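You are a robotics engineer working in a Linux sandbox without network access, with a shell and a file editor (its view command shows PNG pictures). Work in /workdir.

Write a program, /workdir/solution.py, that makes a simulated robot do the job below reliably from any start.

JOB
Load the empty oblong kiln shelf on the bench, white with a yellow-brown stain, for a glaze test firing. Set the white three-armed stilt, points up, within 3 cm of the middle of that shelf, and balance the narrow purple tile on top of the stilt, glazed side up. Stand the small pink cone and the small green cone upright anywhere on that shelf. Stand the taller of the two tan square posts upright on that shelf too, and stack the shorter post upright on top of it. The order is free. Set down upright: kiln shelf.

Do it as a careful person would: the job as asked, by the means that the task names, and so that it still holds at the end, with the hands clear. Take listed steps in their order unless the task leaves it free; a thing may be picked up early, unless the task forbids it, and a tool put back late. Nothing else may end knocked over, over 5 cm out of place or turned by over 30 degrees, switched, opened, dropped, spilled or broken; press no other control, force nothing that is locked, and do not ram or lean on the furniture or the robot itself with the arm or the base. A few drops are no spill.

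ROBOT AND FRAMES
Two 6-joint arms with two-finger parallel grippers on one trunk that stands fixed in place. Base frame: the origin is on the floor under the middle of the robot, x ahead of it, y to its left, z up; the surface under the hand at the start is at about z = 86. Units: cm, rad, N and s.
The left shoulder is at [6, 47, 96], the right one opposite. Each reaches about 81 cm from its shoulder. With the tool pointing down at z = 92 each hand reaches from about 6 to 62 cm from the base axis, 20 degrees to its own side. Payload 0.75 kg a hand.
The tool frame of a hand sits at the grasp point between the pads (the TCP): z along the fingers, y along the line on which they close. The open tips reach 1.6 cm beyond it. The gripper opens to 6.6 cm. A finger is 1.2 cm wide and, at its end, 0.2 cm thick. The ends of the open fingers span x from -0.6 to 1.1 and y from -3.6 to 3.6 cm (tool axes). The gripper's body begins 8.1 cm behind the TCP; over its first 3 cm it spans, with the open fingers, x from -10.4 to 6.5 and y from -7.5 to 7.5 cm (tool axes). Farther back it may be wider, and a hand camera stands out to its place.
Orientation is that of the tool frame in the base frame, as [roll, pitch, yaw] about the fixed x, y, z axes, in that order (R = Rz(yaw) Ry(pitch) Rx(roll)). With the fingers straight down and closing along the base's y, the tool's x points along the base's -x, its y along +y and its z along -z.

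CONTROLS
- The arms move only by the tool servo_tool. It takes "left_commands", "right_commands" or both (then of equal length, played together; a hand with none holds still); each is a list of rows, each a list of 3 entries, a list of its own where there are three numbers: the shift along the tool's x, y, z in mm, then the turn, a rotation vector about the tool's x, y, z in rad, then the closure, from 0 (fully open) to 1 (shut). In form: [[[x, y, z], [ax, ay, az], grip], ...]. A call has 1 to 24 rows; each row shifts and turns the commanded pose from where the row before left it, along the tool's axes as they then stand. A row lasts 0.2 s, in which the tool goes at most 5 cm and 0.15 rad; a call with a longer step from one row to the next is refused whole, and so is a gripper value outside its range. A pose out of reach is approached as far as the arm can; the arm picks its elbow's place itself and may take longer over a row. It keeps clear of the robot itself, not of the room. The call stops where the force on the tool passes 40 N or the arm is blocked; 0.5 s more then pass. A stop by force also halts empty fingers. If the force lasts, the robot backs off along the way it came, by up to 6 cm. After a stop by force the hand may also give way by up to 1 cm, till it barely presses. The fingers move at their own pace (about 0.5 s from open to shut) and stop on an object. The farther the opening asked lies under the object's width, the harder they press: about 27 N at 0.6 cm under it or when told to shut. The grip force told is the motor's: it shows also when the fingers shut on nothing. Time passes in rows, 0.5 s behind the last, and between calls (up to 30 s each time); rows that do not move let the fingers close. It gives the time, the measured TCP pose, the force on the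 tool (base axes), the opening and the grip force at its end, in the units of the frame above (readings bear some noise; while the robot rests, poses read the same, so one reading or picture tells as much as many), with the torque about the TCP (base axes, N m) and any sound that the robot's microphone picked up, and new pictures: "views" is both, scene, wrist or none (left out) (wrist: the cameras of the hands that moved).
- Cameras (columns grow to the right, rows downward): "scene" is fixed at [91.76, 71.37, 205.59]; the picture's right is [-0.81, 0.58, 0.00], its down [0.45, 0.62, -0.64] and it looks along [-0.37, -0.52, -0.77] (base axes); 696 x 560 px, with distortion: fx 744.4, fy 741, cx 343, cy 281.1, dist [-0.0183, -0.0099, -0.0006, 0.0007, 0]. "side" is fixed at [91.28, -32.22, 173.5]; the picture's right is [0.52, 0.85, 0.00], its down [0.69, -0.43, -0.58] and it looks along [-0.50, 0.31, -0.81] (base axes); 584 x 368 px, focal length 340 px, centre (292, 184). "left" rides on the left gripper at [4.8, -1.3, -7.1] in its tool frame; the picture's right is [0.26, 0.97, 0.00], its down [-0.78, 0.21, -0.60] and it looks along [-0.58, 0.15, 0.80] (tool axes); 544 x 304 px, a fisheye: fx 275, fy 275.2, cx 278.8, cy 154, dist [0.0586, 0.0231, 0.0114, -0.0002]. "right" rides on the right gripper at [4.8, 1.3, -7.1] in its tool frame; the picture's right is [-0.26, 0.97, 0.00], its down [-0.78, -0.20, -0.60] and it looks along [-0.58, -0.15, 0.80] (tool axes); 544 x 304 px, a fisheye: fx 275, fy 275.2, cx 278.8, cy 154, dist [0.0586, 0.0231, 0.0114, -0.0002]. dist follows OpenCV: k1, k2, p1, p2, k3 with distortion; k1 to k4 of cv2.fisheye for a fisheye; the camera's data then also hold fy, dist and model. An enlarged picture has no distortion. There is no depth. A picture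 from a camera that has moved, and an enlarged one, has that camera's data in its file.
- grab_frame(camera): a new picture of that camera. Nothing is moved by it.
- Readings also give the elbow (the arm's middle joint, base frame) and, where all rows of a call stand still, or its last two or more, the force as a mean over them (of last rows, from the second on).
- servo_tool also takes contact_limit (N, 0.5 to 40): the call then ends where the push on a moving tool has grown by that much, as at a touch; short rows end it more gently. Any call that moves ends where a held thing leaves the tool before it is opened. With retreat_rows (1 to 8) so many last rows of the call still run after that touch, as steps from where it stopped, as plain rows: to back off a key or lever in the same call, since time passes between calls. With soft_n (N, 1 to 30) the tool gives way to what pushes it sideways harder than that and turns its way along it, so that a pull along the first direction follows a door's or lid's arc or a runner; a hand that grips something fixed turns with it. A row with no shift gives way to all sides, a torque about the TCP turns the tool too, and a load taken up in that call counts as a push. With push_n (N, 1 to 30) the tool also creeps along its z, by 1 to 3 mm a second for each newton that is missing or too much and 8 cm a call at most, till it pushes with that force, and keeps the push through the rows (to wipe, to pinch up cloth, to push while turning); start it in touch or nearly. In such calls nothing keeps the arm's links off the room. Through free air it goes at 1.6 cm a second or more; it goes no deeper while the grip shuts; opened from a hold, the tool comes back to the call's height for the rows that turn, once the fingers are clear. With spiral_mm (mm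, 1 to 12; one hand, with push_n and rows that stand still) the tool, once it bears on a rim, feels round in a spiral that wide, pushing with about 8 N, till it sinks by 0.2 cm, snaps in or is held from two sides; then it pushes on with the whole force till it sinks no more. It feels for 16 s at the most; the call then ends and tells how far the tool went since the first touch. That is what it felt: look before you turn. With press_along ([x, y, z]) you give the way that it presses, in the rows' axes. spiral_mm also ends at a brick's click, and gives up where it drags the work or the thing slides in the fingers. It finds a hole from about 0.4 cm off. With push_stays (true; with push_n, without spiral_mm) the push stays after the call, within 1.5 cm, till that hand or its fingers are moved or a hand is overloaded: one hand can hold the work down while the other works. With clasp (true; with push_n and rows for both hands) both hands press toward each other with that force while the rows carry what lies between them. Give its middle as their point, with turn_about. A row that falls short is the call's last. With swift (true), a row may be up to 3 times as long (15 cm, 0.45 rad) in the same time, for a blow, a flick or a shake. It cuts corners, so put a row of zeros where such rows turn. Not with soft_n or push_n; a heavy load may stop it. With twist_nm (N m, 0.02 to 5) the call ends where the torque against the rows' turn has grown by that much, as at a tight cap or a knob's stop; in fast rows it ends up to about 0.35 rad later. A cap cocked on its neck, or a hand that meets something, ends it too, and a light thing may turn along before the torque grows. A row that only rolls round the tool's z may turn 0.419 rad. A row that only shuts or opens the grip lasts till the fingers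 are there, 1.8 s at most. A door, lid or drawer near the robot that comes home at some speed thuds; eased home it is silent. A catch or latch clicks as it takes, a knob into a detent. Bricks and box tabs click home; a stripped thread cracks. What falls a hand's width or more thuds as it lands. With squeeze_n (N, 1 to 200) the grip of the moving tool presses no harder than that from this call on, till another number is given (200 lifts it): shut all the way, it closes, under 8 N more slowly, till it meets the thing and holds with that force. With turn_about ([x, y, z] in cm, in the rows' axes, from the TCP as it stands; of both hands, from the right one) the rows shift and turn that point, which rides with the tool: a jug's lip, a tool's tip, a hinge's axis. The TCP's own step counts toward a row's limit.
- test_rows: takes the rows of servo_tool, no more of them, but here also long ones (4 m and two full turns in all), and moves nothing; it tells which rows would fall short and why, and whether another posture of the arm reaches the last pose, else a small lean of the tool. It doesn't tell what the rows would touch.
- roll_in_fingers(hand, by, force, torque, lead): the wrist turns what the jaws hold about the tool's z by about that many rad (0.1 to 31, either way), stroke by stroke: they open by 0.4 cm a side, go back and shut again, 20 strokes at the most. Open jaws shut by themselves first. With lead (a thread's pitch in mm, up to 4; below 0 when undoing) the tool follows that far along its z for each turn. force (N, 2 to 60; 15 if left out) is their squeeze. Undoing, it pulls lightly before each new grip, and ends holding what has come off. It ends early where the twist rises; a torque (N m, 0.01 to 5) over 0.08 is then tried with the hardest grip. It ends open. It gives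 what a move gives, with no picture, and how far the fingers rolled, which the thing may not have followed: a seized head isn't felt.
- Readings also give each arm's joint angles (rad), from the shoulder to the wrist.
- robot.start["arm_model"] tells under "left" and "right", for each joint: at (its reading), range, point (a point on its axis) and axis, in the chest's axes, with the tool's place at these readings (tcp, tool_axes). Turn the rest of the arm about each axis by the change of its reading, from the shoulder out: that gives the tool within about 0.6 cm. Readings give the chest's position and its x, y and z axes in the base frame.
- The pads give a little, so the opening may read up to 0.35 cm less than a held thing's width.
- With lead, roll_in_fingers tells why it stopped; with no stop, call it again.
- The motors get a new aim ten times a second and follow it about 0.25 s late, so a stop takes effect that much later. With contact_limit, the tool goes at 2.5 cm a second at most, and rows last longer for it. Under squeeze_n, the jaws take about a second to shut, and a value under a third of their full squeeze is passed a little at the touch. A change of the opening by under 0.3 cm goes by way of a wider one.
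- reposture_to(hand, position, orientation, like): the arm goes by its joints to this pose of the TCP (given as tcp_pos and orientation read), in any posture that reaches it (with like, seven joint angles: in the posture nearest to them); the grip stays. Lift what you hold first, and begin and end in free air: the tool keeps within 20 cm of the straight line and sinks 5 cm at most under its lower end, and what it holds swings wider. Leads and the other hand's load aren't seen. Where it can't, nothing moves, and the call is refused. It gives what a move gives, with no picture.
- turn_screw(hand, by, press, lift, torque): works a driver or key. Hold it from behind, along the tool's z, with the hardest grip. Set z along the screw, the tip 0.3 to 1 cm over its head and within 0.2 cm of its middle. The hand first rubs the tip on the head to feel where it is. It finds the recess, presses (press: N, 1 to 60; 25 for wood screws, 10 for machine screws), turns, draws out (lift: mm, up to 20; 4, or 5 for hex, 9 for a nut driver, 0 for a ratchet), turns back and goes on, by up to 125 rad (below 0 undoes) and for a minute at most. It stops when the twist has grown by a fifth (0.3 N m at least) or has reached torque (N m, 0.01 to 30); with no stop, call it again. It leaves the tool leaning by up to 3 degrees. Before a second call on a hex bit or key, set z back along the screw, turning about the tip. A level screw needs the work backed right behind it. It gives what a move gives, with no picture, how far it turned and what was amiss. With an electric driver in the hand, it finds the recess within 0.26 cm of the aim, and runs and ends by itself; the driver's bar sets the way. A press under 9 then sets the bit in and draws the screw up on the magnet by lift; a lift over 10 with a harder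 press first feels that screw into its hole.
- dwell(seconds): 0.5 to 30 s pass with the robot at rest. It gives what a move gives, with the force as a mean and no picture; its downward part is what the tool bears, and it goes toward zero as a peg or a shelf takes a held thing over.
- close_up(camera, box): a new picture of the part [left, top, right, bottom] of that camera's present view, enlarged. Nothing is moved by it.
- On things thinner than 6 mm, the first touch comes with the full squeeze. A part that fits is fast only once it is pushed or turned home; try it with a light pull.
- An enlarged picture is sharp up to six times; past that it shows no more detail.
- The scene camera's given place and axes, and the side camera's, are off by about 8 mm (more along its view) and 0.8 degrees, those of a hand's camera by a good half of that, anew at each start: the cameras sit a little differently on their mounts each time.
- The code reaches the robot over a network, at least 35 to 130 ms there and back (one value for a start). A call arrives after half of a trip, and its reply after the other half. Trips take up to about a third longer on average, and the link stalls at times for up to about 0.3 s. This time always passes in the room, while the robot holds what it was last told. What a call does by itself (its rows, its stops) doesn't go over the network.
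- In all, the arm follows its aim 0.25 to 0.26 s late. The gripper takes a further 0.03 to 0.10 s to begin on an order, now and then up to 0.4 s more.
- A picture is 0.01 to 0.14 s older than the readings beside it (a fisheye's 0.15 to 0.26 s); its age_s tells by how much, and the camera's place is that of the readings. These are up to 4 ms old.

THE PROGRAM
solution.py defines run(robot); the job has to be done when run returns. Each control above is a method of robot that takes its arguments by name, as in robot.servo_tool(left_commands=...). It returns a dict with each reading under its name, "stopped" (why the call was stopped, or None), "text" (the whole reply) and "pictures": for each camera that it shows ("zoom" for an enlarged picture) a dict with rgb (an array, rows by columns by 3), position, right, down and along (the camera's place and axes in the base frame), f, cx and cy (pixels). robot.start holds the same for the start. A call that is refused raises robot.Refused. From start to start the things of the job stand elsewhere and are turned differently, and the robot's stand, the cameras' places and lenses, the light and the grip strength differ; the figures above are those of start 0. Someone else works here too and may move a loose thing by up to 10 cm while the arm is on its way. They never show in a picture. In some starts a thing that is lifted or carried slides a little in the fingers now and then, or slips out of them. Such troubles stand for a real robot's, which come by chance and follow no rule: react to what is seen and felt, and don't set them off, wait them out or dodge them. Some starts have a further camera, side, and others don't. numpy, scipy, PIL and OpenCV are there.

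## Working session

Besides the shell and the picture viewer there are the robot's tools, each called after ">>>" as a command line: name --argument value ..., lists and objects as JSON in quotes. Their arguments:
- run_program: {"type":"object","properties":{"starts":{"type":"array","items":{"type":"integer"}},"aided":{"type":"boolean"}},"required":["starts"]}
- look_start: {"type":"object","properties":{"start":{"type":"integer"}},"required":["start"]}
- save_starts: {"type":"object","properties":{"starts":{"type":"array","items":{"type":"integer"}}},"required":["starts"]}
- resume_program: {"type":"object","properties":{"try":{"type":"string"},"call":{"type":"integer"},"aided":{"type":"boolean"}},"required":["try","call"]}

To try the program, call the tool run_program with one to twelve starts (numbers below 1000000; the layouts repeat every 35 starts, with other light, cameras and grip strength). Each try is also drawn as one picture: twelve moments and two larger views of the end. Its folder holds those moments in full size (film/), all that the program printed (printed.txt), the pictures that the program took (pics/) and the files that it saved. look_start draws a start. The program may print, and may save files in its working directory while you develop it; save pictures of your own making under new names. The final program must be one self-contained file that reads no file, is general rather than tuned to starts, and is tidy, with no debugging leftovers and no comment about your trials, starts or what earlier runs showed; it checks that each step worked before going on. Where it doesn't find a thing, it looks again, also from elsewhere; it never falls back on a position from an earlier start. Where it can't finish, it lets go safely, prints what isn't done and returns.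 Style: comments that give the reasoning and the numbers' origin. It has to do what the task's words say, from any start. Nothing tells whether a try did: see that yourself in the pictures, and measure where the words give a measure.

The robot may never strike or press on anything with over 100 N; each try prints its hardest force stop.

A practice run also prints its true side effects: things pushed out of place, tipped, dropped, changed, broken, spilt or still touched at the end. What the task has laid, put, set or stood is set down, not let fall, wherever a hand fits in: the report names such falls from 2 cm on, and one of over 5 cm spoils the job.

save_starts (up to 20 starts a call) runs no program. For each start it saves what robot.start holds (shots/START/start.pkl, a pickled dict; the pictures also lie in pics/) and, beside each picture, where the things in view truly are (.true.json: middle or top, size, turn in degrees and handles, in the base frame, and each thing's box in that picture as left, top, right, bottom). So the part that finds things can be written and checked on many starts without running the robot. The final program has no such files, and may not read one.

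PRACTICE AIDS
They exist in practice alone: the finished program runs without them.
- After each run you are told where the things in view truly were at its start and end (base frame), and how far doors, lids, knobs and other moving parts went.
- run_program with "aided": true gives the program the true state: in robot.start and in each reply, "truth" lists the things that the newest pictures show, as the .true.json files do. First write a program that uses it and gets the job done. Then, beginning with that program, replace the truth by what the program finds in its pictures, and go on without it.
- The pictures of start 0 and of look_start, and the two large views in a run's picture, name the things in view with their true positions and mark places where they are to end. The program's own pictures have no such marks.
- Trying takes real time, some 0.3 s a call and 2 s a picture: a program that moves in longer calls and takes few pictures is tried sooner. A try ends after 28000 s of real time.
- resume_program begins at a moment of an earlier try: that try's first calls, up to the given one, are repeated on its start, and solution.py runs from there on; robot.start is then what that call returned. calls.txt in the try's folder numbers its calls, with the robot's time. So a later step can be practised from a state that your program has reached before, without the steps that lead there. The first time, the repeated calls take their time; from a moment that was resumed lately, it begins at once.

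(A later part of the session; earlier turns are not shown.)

View /workdir/dev/m0.png

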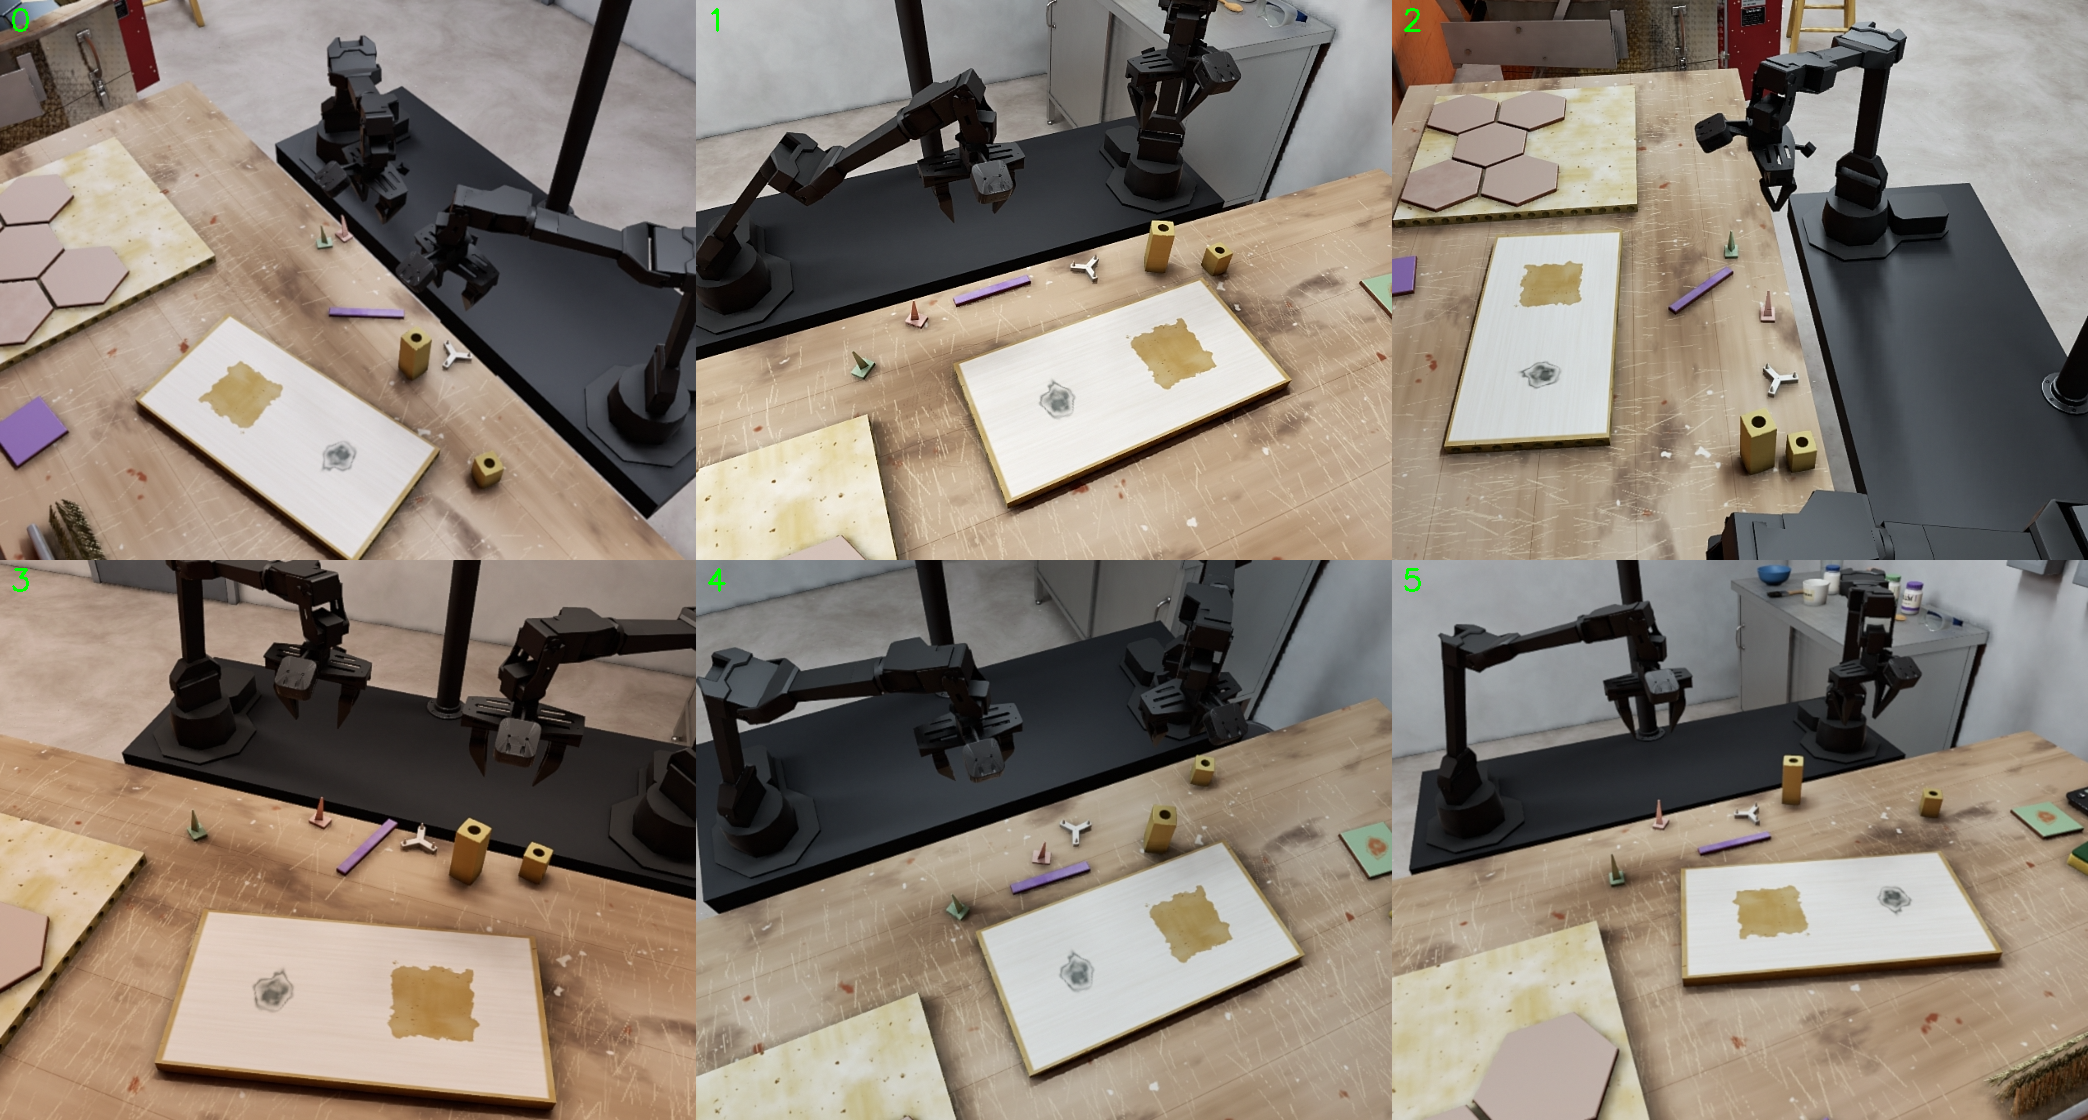

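View /workdir/dev/m6.png

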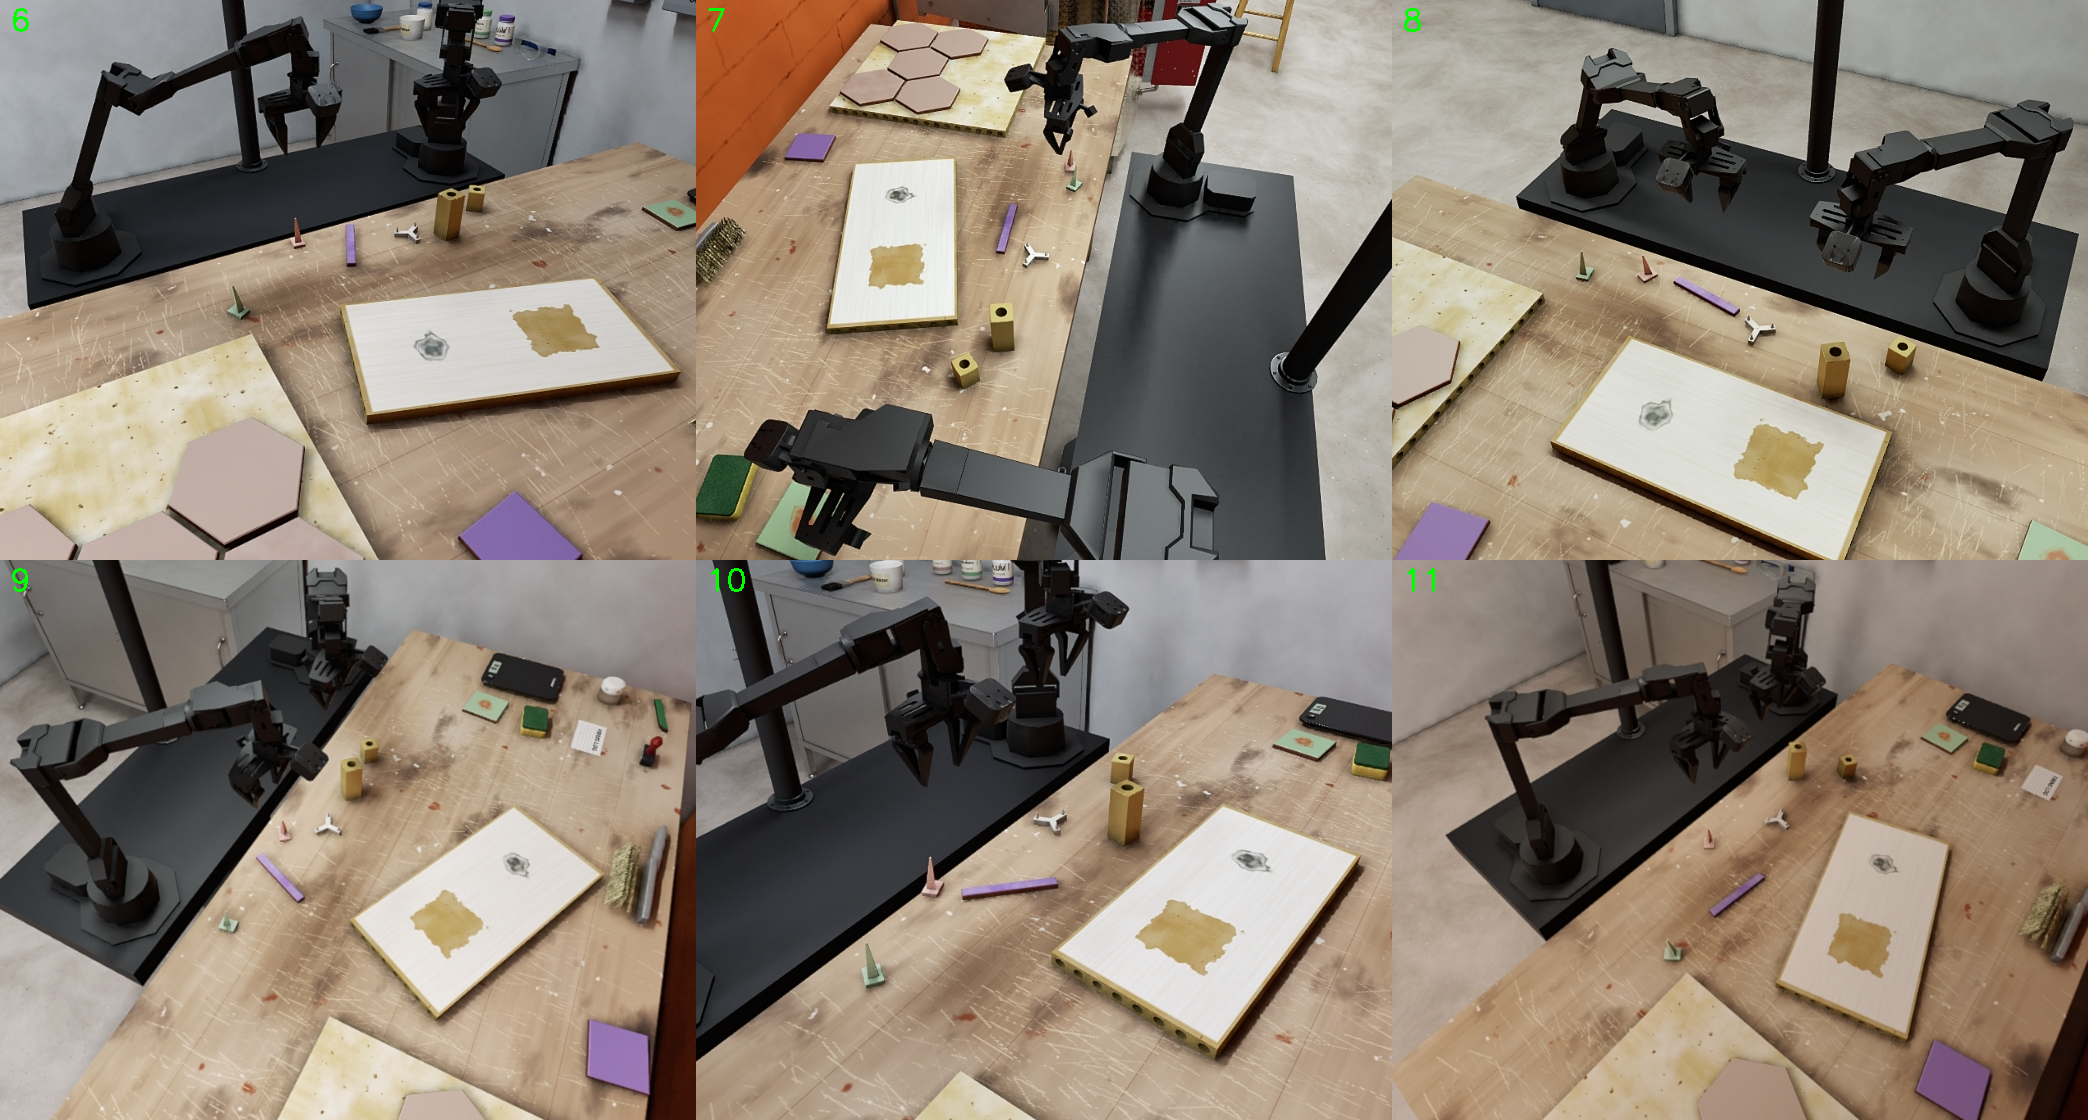

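```bash
cd /workdir; python3 - <<'E'
import json,glob,pickle
for s in (2,9,11,15,16,17,20,29):
    for t in json.load(open(f'shots/{s}/pics/000_scene.true.json'))['things']:
        if 'shelf' in t['name']: print(s,t)
d=pickle.load(open('shots/9/start.pkl','rb'))
for s in range(0,35,3):
    d=pickle.load(open(f'shots/{s}/start.pkl','rb'))
    print(s,[(c,p['rgb'].shape[:2],p['f'],p['cx'],p['cy']) for c,p in d['pictures'].items()], d['pictures']['side']['position'])
E
cat > solution.py <<'E'
import numpy as np, pickle
def run(robot):
    s=robot.start
    print(type(s['truth']), s['truth'] if not isinstance(s['truth'],dict) else list(s['truth']))
    print([m for m in dir(robot) if not m.startswith('_')])
    def proj(p,X):
        d=np.array(X)-p['position']; z=d@p['along']
        return p['cx']+p['f']*(d@p['right'])/z, p['cy']+p['f']*(d@p['down'])/z
    tr=s['truth']
    if isinstance(tr,dict): tr=tr.get('things',tr)
    for cam in ('scene','side'):
      for t in tr:
        if t['name'] in ('kiln stilt','firing cone','liner tile','short kiln post') :
            u,v=proj(s['pictures'][cam],t['centre'])
            w=45 if cam=='scene' else 30
            r=robot.close_up(camera=cam,box=[int(u-w),int(v-w),int(u+w),int(v+w)])
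            z=r['pictures']['zoom']
            print(cam,t['name'],(u,v),{k:(v.shape if k=='rgb' else v) for k,v in z.items()}, r['time_s'] if 'time_s' in r else None)
    print(r['text']); print(list(r))
E
```

```text
2 {'name': 'half kiln shelf', 'top': [67.6, -21.7, 88.2], 'size': [49.0, 24.0], 'yaw': 88.0}
9 {'name': 'half kiln shelf', 'top': [74.0, -15.9, 88.2], 'size': [49.0, 24.0], 'yaw': 64.0}
11 {'name': 'half kiln shelf', 'top': [70.6, -10.2, 88.2], 'size': [49.0, 24.0], 'yaw': 106.0}
15 {'name': 'half kiln shelf', 'top': [68.3, 4.6, 88.2], 'size': [49.0, 24.0], 'yaw': 95.0}
16 {'name': 'half kiln shelf', 'top': [71.5, -17.1, 88.2], 'size': [49.0, 24.0], 'yaw': -57.0}
17 {'name': 'half kiln shelf', 'top': [65.0, 18.0, 88.2], 'size': [49.0, 24.0], 'yaw': -109.0}
20 {'name': 'half kiln shelf', 'top': [67.9, -23.0, 88.2], 'size': [49.0, 24.0], 'yaw': 108.0}
29 {'name': 'half kiln shelf', 'top': [70.6, 6.7, 88.2], 'size': [49.0, 24.0], 'yaw': 92.0}
0 [('scene', (560, 696), 744.4, 343.0, 281.1), ('right', (304, 544), 275.0, 278.8, 154.0), ('left', (304, 544), 275.0, 278.8, 154.0), ('side', (368, 584), 339.6, 292.0, 184.0)] [ 91.28 -32.22 173.5 ]
3 [('scene', (560, 696), 644.1, 343.0, 281.1), ('right', (304, 544), 275.0, 278.8, 154.0), ('left', (304, 544), 275.0, 278.8, 154.0), ('side', (368, 584), 331.3, 292.0, 184.0)] [ 80.7  -53.   165.43]
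6 [('scene', (560, 696), 526.7, 343.0, 281.1), ('right', (304, 544), 275.0, 278.8, 154.0), ('left', (304, 544), 275.0, 278.8, 154.0), ('side', (368, 584), 436.4, 292.0, 184.0)] [129.51  20.82 148.98]
9 [('scene', (560, 696), 511.0, 343.0, 281.1), ('right', (304, 544), 275.0, 278.8, 154.0), ('left', (304, 544), 275.0, 278.8, 154.0), ('side', (368, 584), 505.3, 292.0, 184.0)] [113.87  38.62 160.98]
12 [('scene', (560, 696), 534.0, 343.0, 281.1), ('right', (304, 544), 275.0, 278.8, 154.0), ('left', (304, 544), 275.0, 278.8, 154.0), ('side', (368, 584), 505.5, 292.0, 184.0)] [ 87.46  57.06 204.88]
15 [('scene', (560, 696), 627.7, 343.0, 281.1), ('right', (304, 544), 275.0, 278.8, 154.0), ('left', (304, 544), 275.0, 278.8, 154.0), ('side', (368, 584), 505.5, 292.0, 184.0)] [ 77.5  -87.21 191.3 ]
18 [('scene', (560, 696), 706.7, 343.0, 281.1), ('right', (304, 544), 275.0, 278.8, 154.0), ('left', (304, 544), 275.0, 278.8, 154.0), ('side', (368, 584), 320.1, 292.0, 184.0)] [ 82.79 -28.56 173.12]
21 [('scene', (560, 696), 568.9, 343.0, 281.1), ('right', (304, 544), 275.0, 278.8, 154.0), ('left', (304, 544), 275.0, 278.8, 154.0), ('side', (368, 584), 419.1, 292.0, 184.0)] [ 94.3   59.91 161.32]
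24 [('scene', (560, 696), 631.3, 343.0, 281.1), ('right', (304, 544), 275.0, 278.8, 154.0), ('left', (304, 544), 275.0, 278.8, 154.0), ('side', (368, 584), 352.5, 292.0, 184.0)] [ 78.33 -43.36 180.46]
27 [('scene', (560, 696), 583.0, 343.0, 281.1), ('right', (304, 544), 275.0, 278.8, 154.0), ('left', (304, 544), 275.0, 278.8, 154.0), ('side', (368, 584), 505.5, 292.0, 184.0)] [115.29  37.15 156.74]
30 [('scene', (560, 696), 589.1, 343.0, 281.1), ('right', (304, 544), 275.0, 278.8, 154.0), ('left', (304, 544), 275.0, 278.8, 154.0), ('side', (368, 584), 505.5, 292.0, 184.0)] [132.98  55.24 175.12]
33 [('scene', (560, 696), 648.6, 343.0, 281.1), ('right', (304, 544), 275.0, 278.8, 154.0), ('left', (304, 544), 275.0, 278.8, 154.0), ('side', (368, 584), 386.5, 292.0, 184.0)] [100.08 -41.86 155.26]
```

>>> run_program --starts '[3]' --aided true

```text
start 3: the program ran to its end; ended at 1 s after 8 calls; force stops 0; side effects: none; picture: runs/003_start3/film.png
truly, at the start (base frame, cm): kiln stilt middle [25.9, 5.8, 87.2], turned 67.0 degrees; half kiln shelf top [58.7, 5.2, 88.2], turned -77.0 degrees; liner tile middle [29.6, -2.8, 86.5], turned -19.0 degrees; firing cone middle [26.2, -12.8, 87.1], turned 76.0 degrees; guard cone middle [36.1, -32.2, 87.1], turned 51.0 degrees; kiln post middle [29.8, 14.2, 91.1], turned 73.0 degrees; short kiln post middle [26.1, 24.7, 88.5], turned -12.0 degrees; firing cone tip middle [26.2, -12.7, 89.5], turned to 0.0 degrees (shut 0.0, open 95.0); guard cone tip middle [36.1, -32.1, 89.5], turned to 0.0 degrees (shut 0.0, open 95.0); half kiln shelf middle [58.7, 5.2, 87.1], turned -77.0 degrees
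truly, at the end (base frame, cm): kiln stilt middle [25.9, 5.8, 87.2], turned 67.0 degrees; half kiln shelf top [58.7, 5.2, 88.2], turned -77.0 degrees; liner tile middle [29.6, -2.8, 86.5], turned -19.0 degrees; firing cone middle [26.2, -12.8, 87.1], turned 76.0 degrees; guard cone middle [36.1, -32.2, 87.1], turned 51.0 degrees; kiln post middle [29.8, 14.2, 91.1], turned 73.0 degrees; short kiln post middle [26.1, 24.7, 88.5], turned -12.0 degrees; firing cone tip middle [26.2, -12.7, 89.5], turned to 0.0 degrees (shut 0.0, open 95.0); guard cone tip middle [36.1, -32.1, 89.5], turned to 0.0 degrees (shut 0.0, open 95.0); half kiln shelf middle [58.7, 5.2, 87.1], turned -77.0 degrees
truly, parts that move: firing cone tip turns from 0 (shut) to 95 (open) degrees: 0 at the start, 0 to 0 on the way, 0 at the end; guard cone tip turns from 0 (shut) to 95 (open) degrees: 0 at the start, 0 to 0 on the way, 0 at the end
141937141068), np.float64(292.9387663418894)) {'position': array([102.3 ,  18.13, 165.47]), 'right': array([-0.3246,  0.9458,  0.    ]), 'down': array([ 0.6713,  0.2304, -0.7045]), 'along': array([-0.6664, -0.2287, -0.7097]), 'f': 4002.5, 'cx': 211.0, 'cy': 212.8, 'age_s': 0.109, 'rgb': (562, 696, 3)} None
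scene firing cone (np.float64(317.1491180583871), np.float64(264.0581570194925)) {'position': array([102.3 ,  18.13, 165.47]), 'right': array([-0.3246,  0.9458,  0.    ]), 'down': array([ 0.6713,  0.2304, -0.7045]), 'along': array([-0.6664, -0.2287, -0.7097]), 'f': 3998.8, 'cx': 509.4, 'cy': 387.5, 'age_s': 0.076, 'rgb': (562, 696, 3)} None
scene short kiln post (np.float64(534.8513708600342), np.float64(309.52912650418335)) {'position': array([102.3 ,  18.13, 165.47]), 'right': array([-0.3246,  0.9458,  0.    ]), 'down': array([ 0.6713,  0.2304, -0.7045]), 'along': array([-0.6664, -0.2287, -0.7097]), 'f': 3995.2, 'cx': -838.7, 'cy': 106.1, 'age_s': 0.109, 'rgb': (562, 696, 3)} None
side kiln stilt (np.float64(321.4682627510532), np.float64(159.95867092259655)) {'position': array([ 80.7 , -53.  , 165.43]), 'right': array([0.6419, 0.7668, 0.    ]), 'down': array([ 0.5751, -0.4815, -0.6614]), 'along': array([-0.5072,  0.4246, -0.75  ]), 'f': 2032.0, 'cx': 114.1, 'cy': 337.3, 'age_s': 0.127, 'rgb': (368, 584, 3)} None
side liner tile (np.float64(309.7190926102463), np.float64(179.78332991889346)) {'position': array([ 80.7 , -53.  , 165.43]), 'right': array([0.6419, 0.7668, 0.    ]), 'down': array([ 0.5751, -0.4815, -0.6614]), 'along': array([-0.5072,  0.4246, -0.75  ]), 'f': 2032.0, 'cx': 187.7, 'cy': 214.7, 'age_s': 0.074, 'rgb': (368, 584, 3)} None
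side firing cone (np.float64(278.68447651925663), np.float64(187.54876109741056)) {'position': array([ 80.7 , -53.  , 165.43]), 'right': array([0.6419, 0.7668, 0.    ]), 'down': array([ 0.5751, -0.4815, -0.6614]), 'along': array([-0.5072,  0.4246, -0.75  ]), 'f': 2032.0, 'cx': 377.9, 'cy': 165.6, 'age_s': 0.087, 'rgb': (368, 584, 3)} None
side short kiln post (np.float64(360.65616613803917), np.float64(133.81748413526242)) {'position': array([ 80.7 , -53.  , 165.43]), 'right': array([0.6419, 0.7668, 0.    ]), 'down': array([ 0.5751, -0.4815, -0.6614]), 'along': array([-0.5072,  0.4246, -0.75  ]), 'f': 2032.0, 'cx': -125.1, 'cy': 496.8, 'age_s': 0.13, 'rgb': (368, 584, 3)} None
6.13 times; it has an f, cx and cy of its own
['stopped', 'text', '6.13 times; it has an f, cx and cy of its own', 'truth', 'pictures']
```

```bash
cd /workdir; ls runs/003_start3 runs/003_start3/pics; head -c 1500 runs/003_start3/printed.txt; cat runs/003_start3/calls.txt; python3 - <<'E'
import cv2,glob,numpy as np
fs=sorted(glob.glob('runs/003_start3/pics/*zoom*.png'))
ims=[cv2.imread(f) for f in fs[:4]]
cv2.imwrite('dev/v.png',np.vstack([np.hstack(ims[:2]),np.hstack(ims[2:])]))
E
```

```text
runs/003_start3:
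calls.txt
film
film.png
pics
printed.txt
solution.py

runs/003_start3/pics:
000_left.json
000_left.png
000_right.json
000_right.png
000_scene.json
000_scene.png
000_side.json
000_side.png
001_zoom.json
001_zoom.png
002_zoom.json
002_zoom.png
003_zoom.json
003_zoom.png
004_zoom.json
004_zoom.png
005_zoom.json
005_zoom.png
006_zoom.json
006_zoom.png
007_zoom.json
007_zoom.png
008_zoom.json
008_zoom.png
<class 'list'> [{'name': 'kiln stilt', 'centre': [25.9, 5.8, 87.2], 'size': [5.6, 6.5, 2.4], 'yaw': 67.0, 'tilt': 0, 'foot_top_z': [86.0, 88.4]}, {'name': 'half kiln shelf', 'top': [58.7, 5.2, 88.2], 'size': [49.0, 24.0], 'yaw': -77.0}, {'name': 'liner tile', 'centre': [29.6, -2.8, 86.5], 'size': [15.2, 1.9, 1.0], 'yaw': -19.0, 'tilt': 0, 'foot_top_z': [86.0, 87.0]}, {'name': 'firing cone', 'centre': [26.2, -12.8, 87.1], 'size': [3.4, 2.6, 2.2], 'yaw': 76.0, 'tilt': 0, 'foot_top_z': [86.0, 88.2]}, {'name': 'guard cone', 'centre': [36.1, -32.2, 87.1], 'size': [3.4, 2.6, 2.2], 'yaw': 51.0, 'tilt': 0, 'foot_top_z': [86.0, 88.2]}, {'name': 'kiln post', 'centre': [29.8, 14.2, 91.1], 'size': [4.2, 4.2, 10.2], 'yaw': 73.0, 'tilt': 0, 'foot_top_z': [86.0, 96.2]}, {'name': 'short kiln post', 'centre': [26.1, 24.7, 88.5], 'size': [3.8, 3.8, 5.1], 'yaw': -12.0, 'tilt': 0, 'foot_top_z': [86.0, 91.1]}, {'name': 'firing cone tip', 'centre': [26.2, -12.7, 89.5], 'moves': 'turns', 'axis': [-0.97, 0.23, 0.0], 'pivot': [26.1, -12.9, 88.2], 'now': 0.0, 'shut_open': [0.0, 95.0]}, {'name': 'guard cone tip', 'centre': [36.1, -32.1, 89.5], 'moves': 'turns', 'axis': [-0.78, 0.63, 0.0], 'pivot': [36.0, -32.3, 88.2], 'now': 0.0, 'shut_open': [0.0, 95.0]}, {'name': 'half kiln shelf', 'centre': [58.7, 5.2, 87.1], 'size': [50.0, 25.0, 2.2], 'yaw': -77.0, 'tilt': 0, 'foot_top_z': [86.0, 88.2]}]
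['Refused', 'start']
scene kiln stilt (np.float64(420.4334554490463), np.float64(287.07097006571587)) {'position1 0.1 s close_up
2 0.2 s close_up
3 0.3 s close_up
4 0.4 s close_up
5 0.5 s close_up
6 0.6 s close_up
7 0.6 s close_up
8 0.7 s close_up
```

View /workdir/dev/v.png

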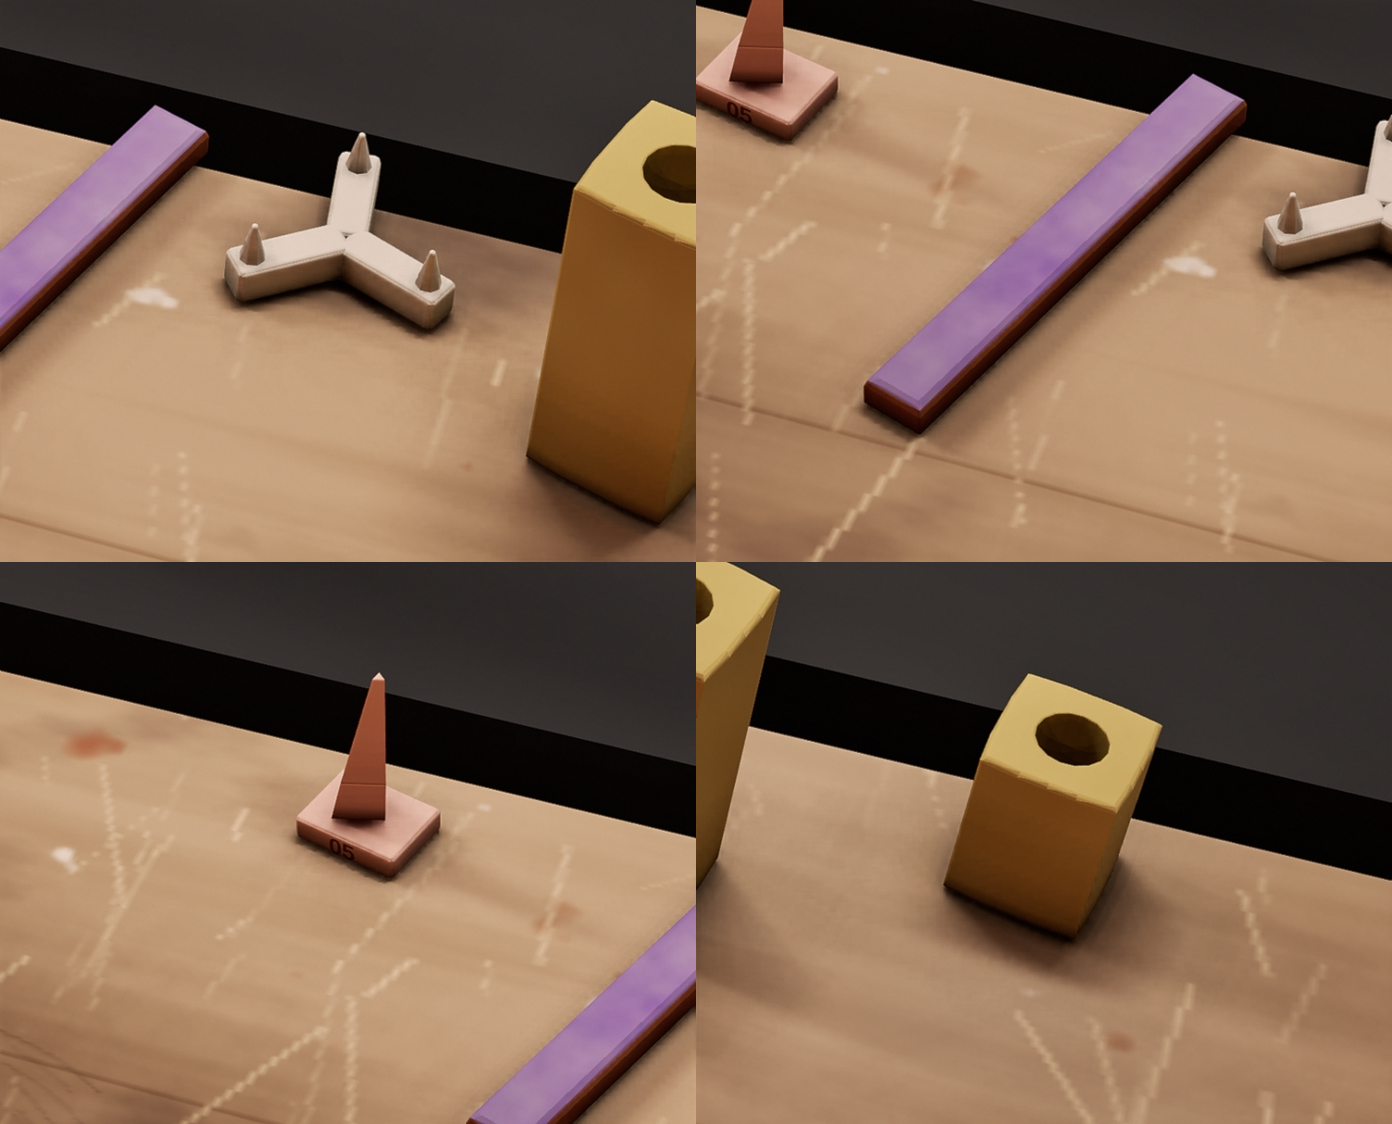

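```bash
cd /workdir; cat > solution.py <<'E'
import numpy as np, pickle
from scipy.spatial.transform import Rotation as Ro
def run(robot):
    def show(tag,r):
        print(tag,r['time_s'],r['left_tcp_pos'],r['left_orientation'],r['left_force'],r['left_finger_gap'],r['stopped'])
    Z=[[0,0,0],[0,0,0],0]
    r=robot.servo_tool(left_commands=[Z]); print(r['text'])
    for i in range(3): show('zero',robot.servo_tool(left_commands=[Z]))
    for ax in range(3):
        for sg in (-1,1):
            v=[0,0,0]; v[ax]=sg*25
            show(f'ax{ax} {sg*5}',robot.servo_tool(left_commands=[[v,[0,0,0],0]]*2))
            show('  zero',robot.servo_tool(left_commands=[Z]))
    for ax in (0,2):
      for sg in (1,-1):
        for i in range(5):
            v=[0,0,0]; v[ax]=sg*2
            show(f'small ax{ax} {sg*.2}',robot.servo_tool(left_commands=[[v,[0,0,0],0]]))
    print(robot.test_rows(left_commands=[[[-500,0,0],[0,0,0],0]])['text'])
    r=robot.servo_tool(left_commands=[[[0,0,0],[0,0,0],0.5]],views='wrist'); print(r['text'])
    r=robot.servo_tool(left_commands=[[[0,0,0],[0,0,0],1]],views='wrist')
    r=robot.close_up(camera='left',box=[230,40,330,140]); print(r['text'])
    r=robot.close_up(camera='left',box=[140,0,420,200]); print(r['text'],{k:(v.shape if k=='rgb' else v) for k,v in r['pictures']['zoom'].items()})
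    r=robot.close_up(camera='left',box=[0,0,544,304]); print(r['text'],{k:(v.shape if k=='rgb' else v) for k,v in r['pictures']['zoom'].items()})
    r=robot.close_up(camera='left',box=[0,0,100,100]); print(r['text'],{k:(v.shape if k=='rgb' else v) for k,v in r['pictures']['zoom'].items()})
    r=robot.close_up(camera='scene',box=[380,170,560,330]);
E
```

```text
(no output)
```

>>> run_program --starts '[0]'

```text
start 0: the program ran to its end; ended at 32 s after 44 calls; force stops 0; side effects: none; picture: runs/004_start0/film.png
truly, at the start (base frame, cm): kiln stilt middle [26.6, 17.0, 87.2], turned -104.0 degrees; half kiln shelf top [61.6, 11.2, 88.2], turned 107.0 degrees; liner tile middle [33.8, -0.8, 86.5], turned -39.0 degrees; firing cone middle [24.5, -21.2, 87.1], turned -86.0 degrees; guard cone middle [29.4, -21.8, 87.1], turned -25.0 degrees; kiln post middle [34.7, 14.9, 91.1], turned 2.0 degrees; short kiln post middle [38.9, 39.4, 88.5], turned -13.0 degrees; firing cone tip middle [24.5, -21.3, 89.5], turned to 0.0 degrees (shut 0.0, open 95.0); guard cone tip middle [29.5, -21.9, 89.5], turned to 0.0 degrees (shut 0.0, open 95.0); half kiln shelf middle [61.6, 11.2, 87.1], turned 107.0 degrees
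truly, at the end (base frame, cm): kiln stilt middle [26.6, 17.0, 87.2], turned -104.0 degrees; half kiln shelf top [61.6, 11.2, 88.2], turned 107.0 degrees; liner tile middle [33.8, -0.8, 86.5], turned -39.0 degrees; firing cone middle [24.5, -21.2, 87.1], turned -86.0 degrees; guard cone middle [29.4, -21.8, 87.1], turned -25.0 degrees; kiln post middle [34.7, 14.9, 91.1], turned 2.0 degrees; short kiln post middle [38.9, 39.4, 88.5], turned -13.0 degrees; firing cone tip middle [24.5, -21.3, 89.5], turned to 0.0 degrees (shut 0.0, open 95.0); guard cone tip middle [29.5, -21.9, 89.5], turned to 0.0 degrees (shut 0.0, open 95.0); half kiln shelf middle [61.6, 11.2, 87.1], turned 107.0 degrees
truly, parts that move: firing cone tip turns from 0 (shut) to 95 (open) degrees: 0 at the start, 0 to 0 on the way, 0 at the end; guard cone tip turns from 0 (shut) to 95 (open) degrees: 0 at the start, 0 to 0 on the way, 0 at the end
mall ax2 0.2 25.7 [30.51, 17.85, 108.57] [3.135, -0.009, -3.14] [4.9, -7.1, 7.2] 6.58 None
small ax2 -0.2 26.5 [30.51, 17.85, 108.56] [3.135, -0.009, -3.14] [-1.7, 1.6, -2.7] 6.58 None
small ax2 -0.2 27.3 [30.48, 17.89, 108.57] [3.133, -0.011, -3.14] [-4.4, 4.8, -6.9] 6.58 None
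small ax2 -0.2 28.1 [30.45, 17.95, 108.81] [3.131, -0.012, -3.14] [-5.5, 6.1, -9.2] 6.58 None
small ax2 -0.2 28.9 [30.46, 17.98, 109.01] [3.131, -0.012, -3.14] [-7.4, 6.8, -9.0] 6.58 None
small ax2 -0.2 29.7 [30.47, 17.96, 109.37] [3.133, -0.009, -3.14] [-8.0, 8.0, -10.1] 6.58 None
left hand would fall short: row 1 (row 1: joint 5 at its end (1 is at the shoulder); short by 33.5 cm and 0.0 rad; no clear posture reaches the last pose from here)
time_s: 30.7
left_tcp_pos: [30.46, 18.01, 109.44]
left_orientation: [3.131, -0.009, -3.14]
left_force: [-7.4, 9.1, -9.7]
left_mean force: [-7.12, 7.98, -9.36]
left_moment: [-0.36, -0.14, -0.02]
left_finger_gap: 3.3
left_finger_force: 0.2
left_joint angles: [0.869, 0.086, 0.0, 1.351, 0.0, 1.719, 0.871]
left_elbow: [11.37, 40.31, 125.39]
right_tcp_pos: [28.37, -5.72, 109.21]
right_orientation: [-3.129, -0.005, -3.14]
right_force: [0.5, 2.2, 0.9]
right_mean force: [1.15, 1.87, 0.88]
right_moment: [-0.02, 0.08, 0.0]
right_finger_gap: 6.6
right_finger_force: 0.1
right_joint angles: [1.075, 0.457, 0.0, 0.813, 0.0, 1.885, 1.072]
right_elbow: [14.59, -30.73, 120.25]
left joints allow a turn about the tool's z of: [3.84, -2.094]
chest position: [-0.0, 0.02, 96.0]
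chest axes: [[1.0, 0.0, 0.0], [0.0, 1.0, 0.0], [0.0, 0.0, 1.0]]
5.10 times; it has an f, cx and cy of its own
1.65 times; it has an f, cx and cy of its own {'position': array([ 25.6 ,  16.73, 116.54]), 'right': array([-0.2579,  0.9661,  0.0108]), 'down': array([0.7817, 0.2021, 0.5901]), 'along': array([ 0.5679,  0.1606, -0.8073]), 'f': 453.5, 'cx': 269.1, 'cy': 380.3, 'age_s': 0.243, 'rgb': (544, 544, 3)}
0.68 times; it has an f, cx and cy of its own {'position': array([ 25.6 ,  16.73, 116.54]), 'right': array([-0.2579,  0.9661,  0.0107]), 'down': array([0.7817, 0.2021, 0.5901]), 'along': array([ 0.5679,  0.1606, -0.8073]), 'f': 187.0, 'cx': 282.8, 'cy': 274.2, 'age_s': 0.223, 'rgb': (544, 544, 3)}
2.56 times; it has an f, cx and cy of its own {'position': array([ 25.6 ,  16.73, 116.54]), 'right': array([-0.2579,  0.9661,  0.0107]), 'down': array([0.7816, 0.2021, 0.5901]), 'along': array([ 0.5679,  0.1606, -0.8073]), 'f': 704.3, 'cx': 1065.7, 'cy': 644.8, 'age_s': 0.246, 'rgb': (544, 544, 3)}
```

```bash
cd /workdir; sed -n 22,58p runs/004_start0/printed.txt; ls runs/004_start0/pics | grep png; python3 - <<'E'
import cv2,glob,numpy as np
fs=sorted(glob.glob('runs/004_start0/pics/*zoom*.png'))
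ims=[cv2.resize(cv2.imread(f),(544,544)) for f in [fs[0],fs[1],fs[2],fs[4]]]
ims=[(255*(i/255.)**0.6).astype(np.uint8) for i in ims]
cv2.imwrite('dev/v.png',np.vstack([np.hstack(ims[:2]),np.hstack(ims[2:])]))
E
```

```text
chest axes: [[1.0, 0.0, 0.0], [0.0, 1.0, 0.0], [0.0, 0.0, 1.0]]
zero 1.6 [30.52, 17.9, 109.49] [3.136, -0.009, 3.14] [-0.2, 0.4, -0.5] 6.58 None
zero 2.4 [30.52, 17.91, 109.49] [3.136, -0.009, 3.14] [-0.9, -0.4, -0.3] 6.58 None
zero 3.2 [30.52, 17.91, 109.49] [3.136, -0.009, 3.14] [-0.7, -1.2, -0.1] 6.58 None
ax0 -5 4.2 [35.32, 17.98, 109.71] [-3.141, -0.005, 3.142] [-11.9, 11.9, -10.6] 6.58 None
  zero 5.0 [35.38, 18.0, 109.73] [3.142, -0.007, 3.141] [-13.1, 11.6, -10.0] 6.58 None
ax0 5 5.9 [30.89, 17.71, 108.79] [3.122, -0.023, 3.14] [11.6, -12.8, 8.2] 6.58 None
  zero 6.7 [30.81, 17.74, 108.75] [3.121, -0.023, 3.14] [12.5, -13.7, 7.9] 6.58 None
ax1 -5 7.7 [30.48, 13.25, 109.6] [3.142, -0.005, 3.14] [-9.5, 13.5, -10.9] 6.58 None
  zero 8.5 [30.53, 13.18, 109.65] [3.142, -0.005, 3.138] [-9.3, 14.4, -10.2] 6.58 None
ax1 5 9.5 [30.68, 17.49, 108.86] [3.123, -0.022, 3.142] [11.0, -13.7, 8.3] 6.58 None
  zero 10.3 [30.66, 17.54, 108.86] [3.121, -0.022, 3.142] [11.6, -14.7, 7.6] 6.58 None
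ax2 -5 11.3 [30.35, 18.03, 114.67] [-3.141, -0.005, -3.142] [-10.1, 12.7, -11.8] 6.58 None
  zero 12.1 [30.37, 17.98, 114.76] [-3.141, -0.004, -3.142] [-9.6, 12.7, -12.1] 6.58 None
ax2 5 13.0 [30.69, 17.5, 108.78] [3.119, -0.023, 3.142] [11.5, -13.0, 7.2] 6.58 None
  zero 13.8 [30.67, 17.53, 108.75] [3.119, -0.023, 3.142] [11.9, -12.5, 7.9] 6.58 None
small ax0 0.2 14.6 [30.54, 17.59, 108.74] [3.121, -0.021, -3.141] [10.7, -11.2, 5.3] 6.58 None
small ax0 0.2 15.4 [30.3, 17.66, 108.84] [3.121, -0.021, -3.141] [12.8, -14.2, 8.8] 6.58 None
small ax0 0.2 16.2 [30.07, 17.63, 108.79] [3.119, -0.021, 3.14] [11.3, -14.1, 7.7] 6.58 None
small ax0 0.2 17.0 [29.92, 17.69, 108.77] [3.119, -0.021, 3.14] [11.9, -13.7, 8.9] 6.58 None
small ax0 0.2 17.8 [29.75, 17.67, 108.78] [3.119, -0.021, -3.141] [10.7, -11.4, 4.6] 6.58 None
small ax0 -0.2 18.6 [29.72, 17.66, 108.79] [3.119, -0.021, -3.141] [6.7, -8.4, 3.4] 6.58 None
small ax0 -0.2 19.3 [29.82, 17.77, 108.81] [3.121, -0.021, -3.14] [3.4, -5.2, -1.1] 6.58 None
small ax0 -0.2 20.1 [30.0, 17.86, 108.87] [3.122, -0.019, -3.14] [-3.0, 4.0, -7.4] 6.58 None
small ax0 -0.2 21.0 [30.27, 17.9, 109.18] [3.129, -0.014, -3.14] [-4.1, 5.0, -8.0] 6.58 None
small ax0 -0.2 21.8 [30.34, 17.98, 109.17] [3.13, -0.012, -3.14] [-5.4, 5.2, -7.3] 6.58 None
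small ax2 0.2 22.6 [30.37, 17.96, 109.18] [3.131, -0.012, -3.14] [-0.7, 0.0, 0.3] 6.58 None
small ax2 0.2 23.4 [30.5, 17.86, 109.21] [3.136, -0.007, -3.14] [2.5, -5.4, 6.2] 6.58 None
small ax2 0.2 24.1 [30.54, 17.84, 109.04] [3.138, -0.007, -3.14] [3.9, -5.4, 7.0] 6.58 None
small ax2 0.2 24.9 [30.53, 17.87, 108.86] [3.136, -0.007, -3.14] [4.8, -6.0, 6.2] 6.58 None
small ax2 0.2 25.7 [30.51, 17.85, 108.57] [3.135, -0.009, -3.14] [4.9, -7.1, 7.2] 6.58 None
small ax2 -0.2 26.5 [30.51, 17.85, 108.56] [3.135, -0.009, -3.14] [-1.7, 1.6, -2.7] 6.58 None
small ax2 -0.2 27.3 [30.48, 17.89, 108.57] [3.133, -0.011, -3.14] [-4.4, 4.8, -6.9] 6.58 None
small ax2 -0.2 28.1 [30.45, 17.95, 108.81] [3.131, -0.012, -3.14] [-5.5, 6.1, -9.2] 6.58 None
small ax2 -0.2 28.9 [30.46, 17.98, 109.01] [3.131, -0.012, -3.14] [-7.4, 6.8, -9.0] 6.58 None
small ax2 -0.2 29.7 [30.47, 17.96, 109.37] [3.133, -0.009, -3.14] [-8.0, 8.0, -10.1] 6.58 None
left hand would fall short: row 1 (row 1: joint 5 at its end (1 is at the shoulder); short by 33.5 cm and 0.0 rad; no clear posture reaches the last pose from here)
000_left.png
000_right.png
000_scene.png
000_side.png
043_left.png
044_left.png
045_zoom.png
046_zoom.png
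047_zoom.png
048_zoom.png
049_zoom.png
```

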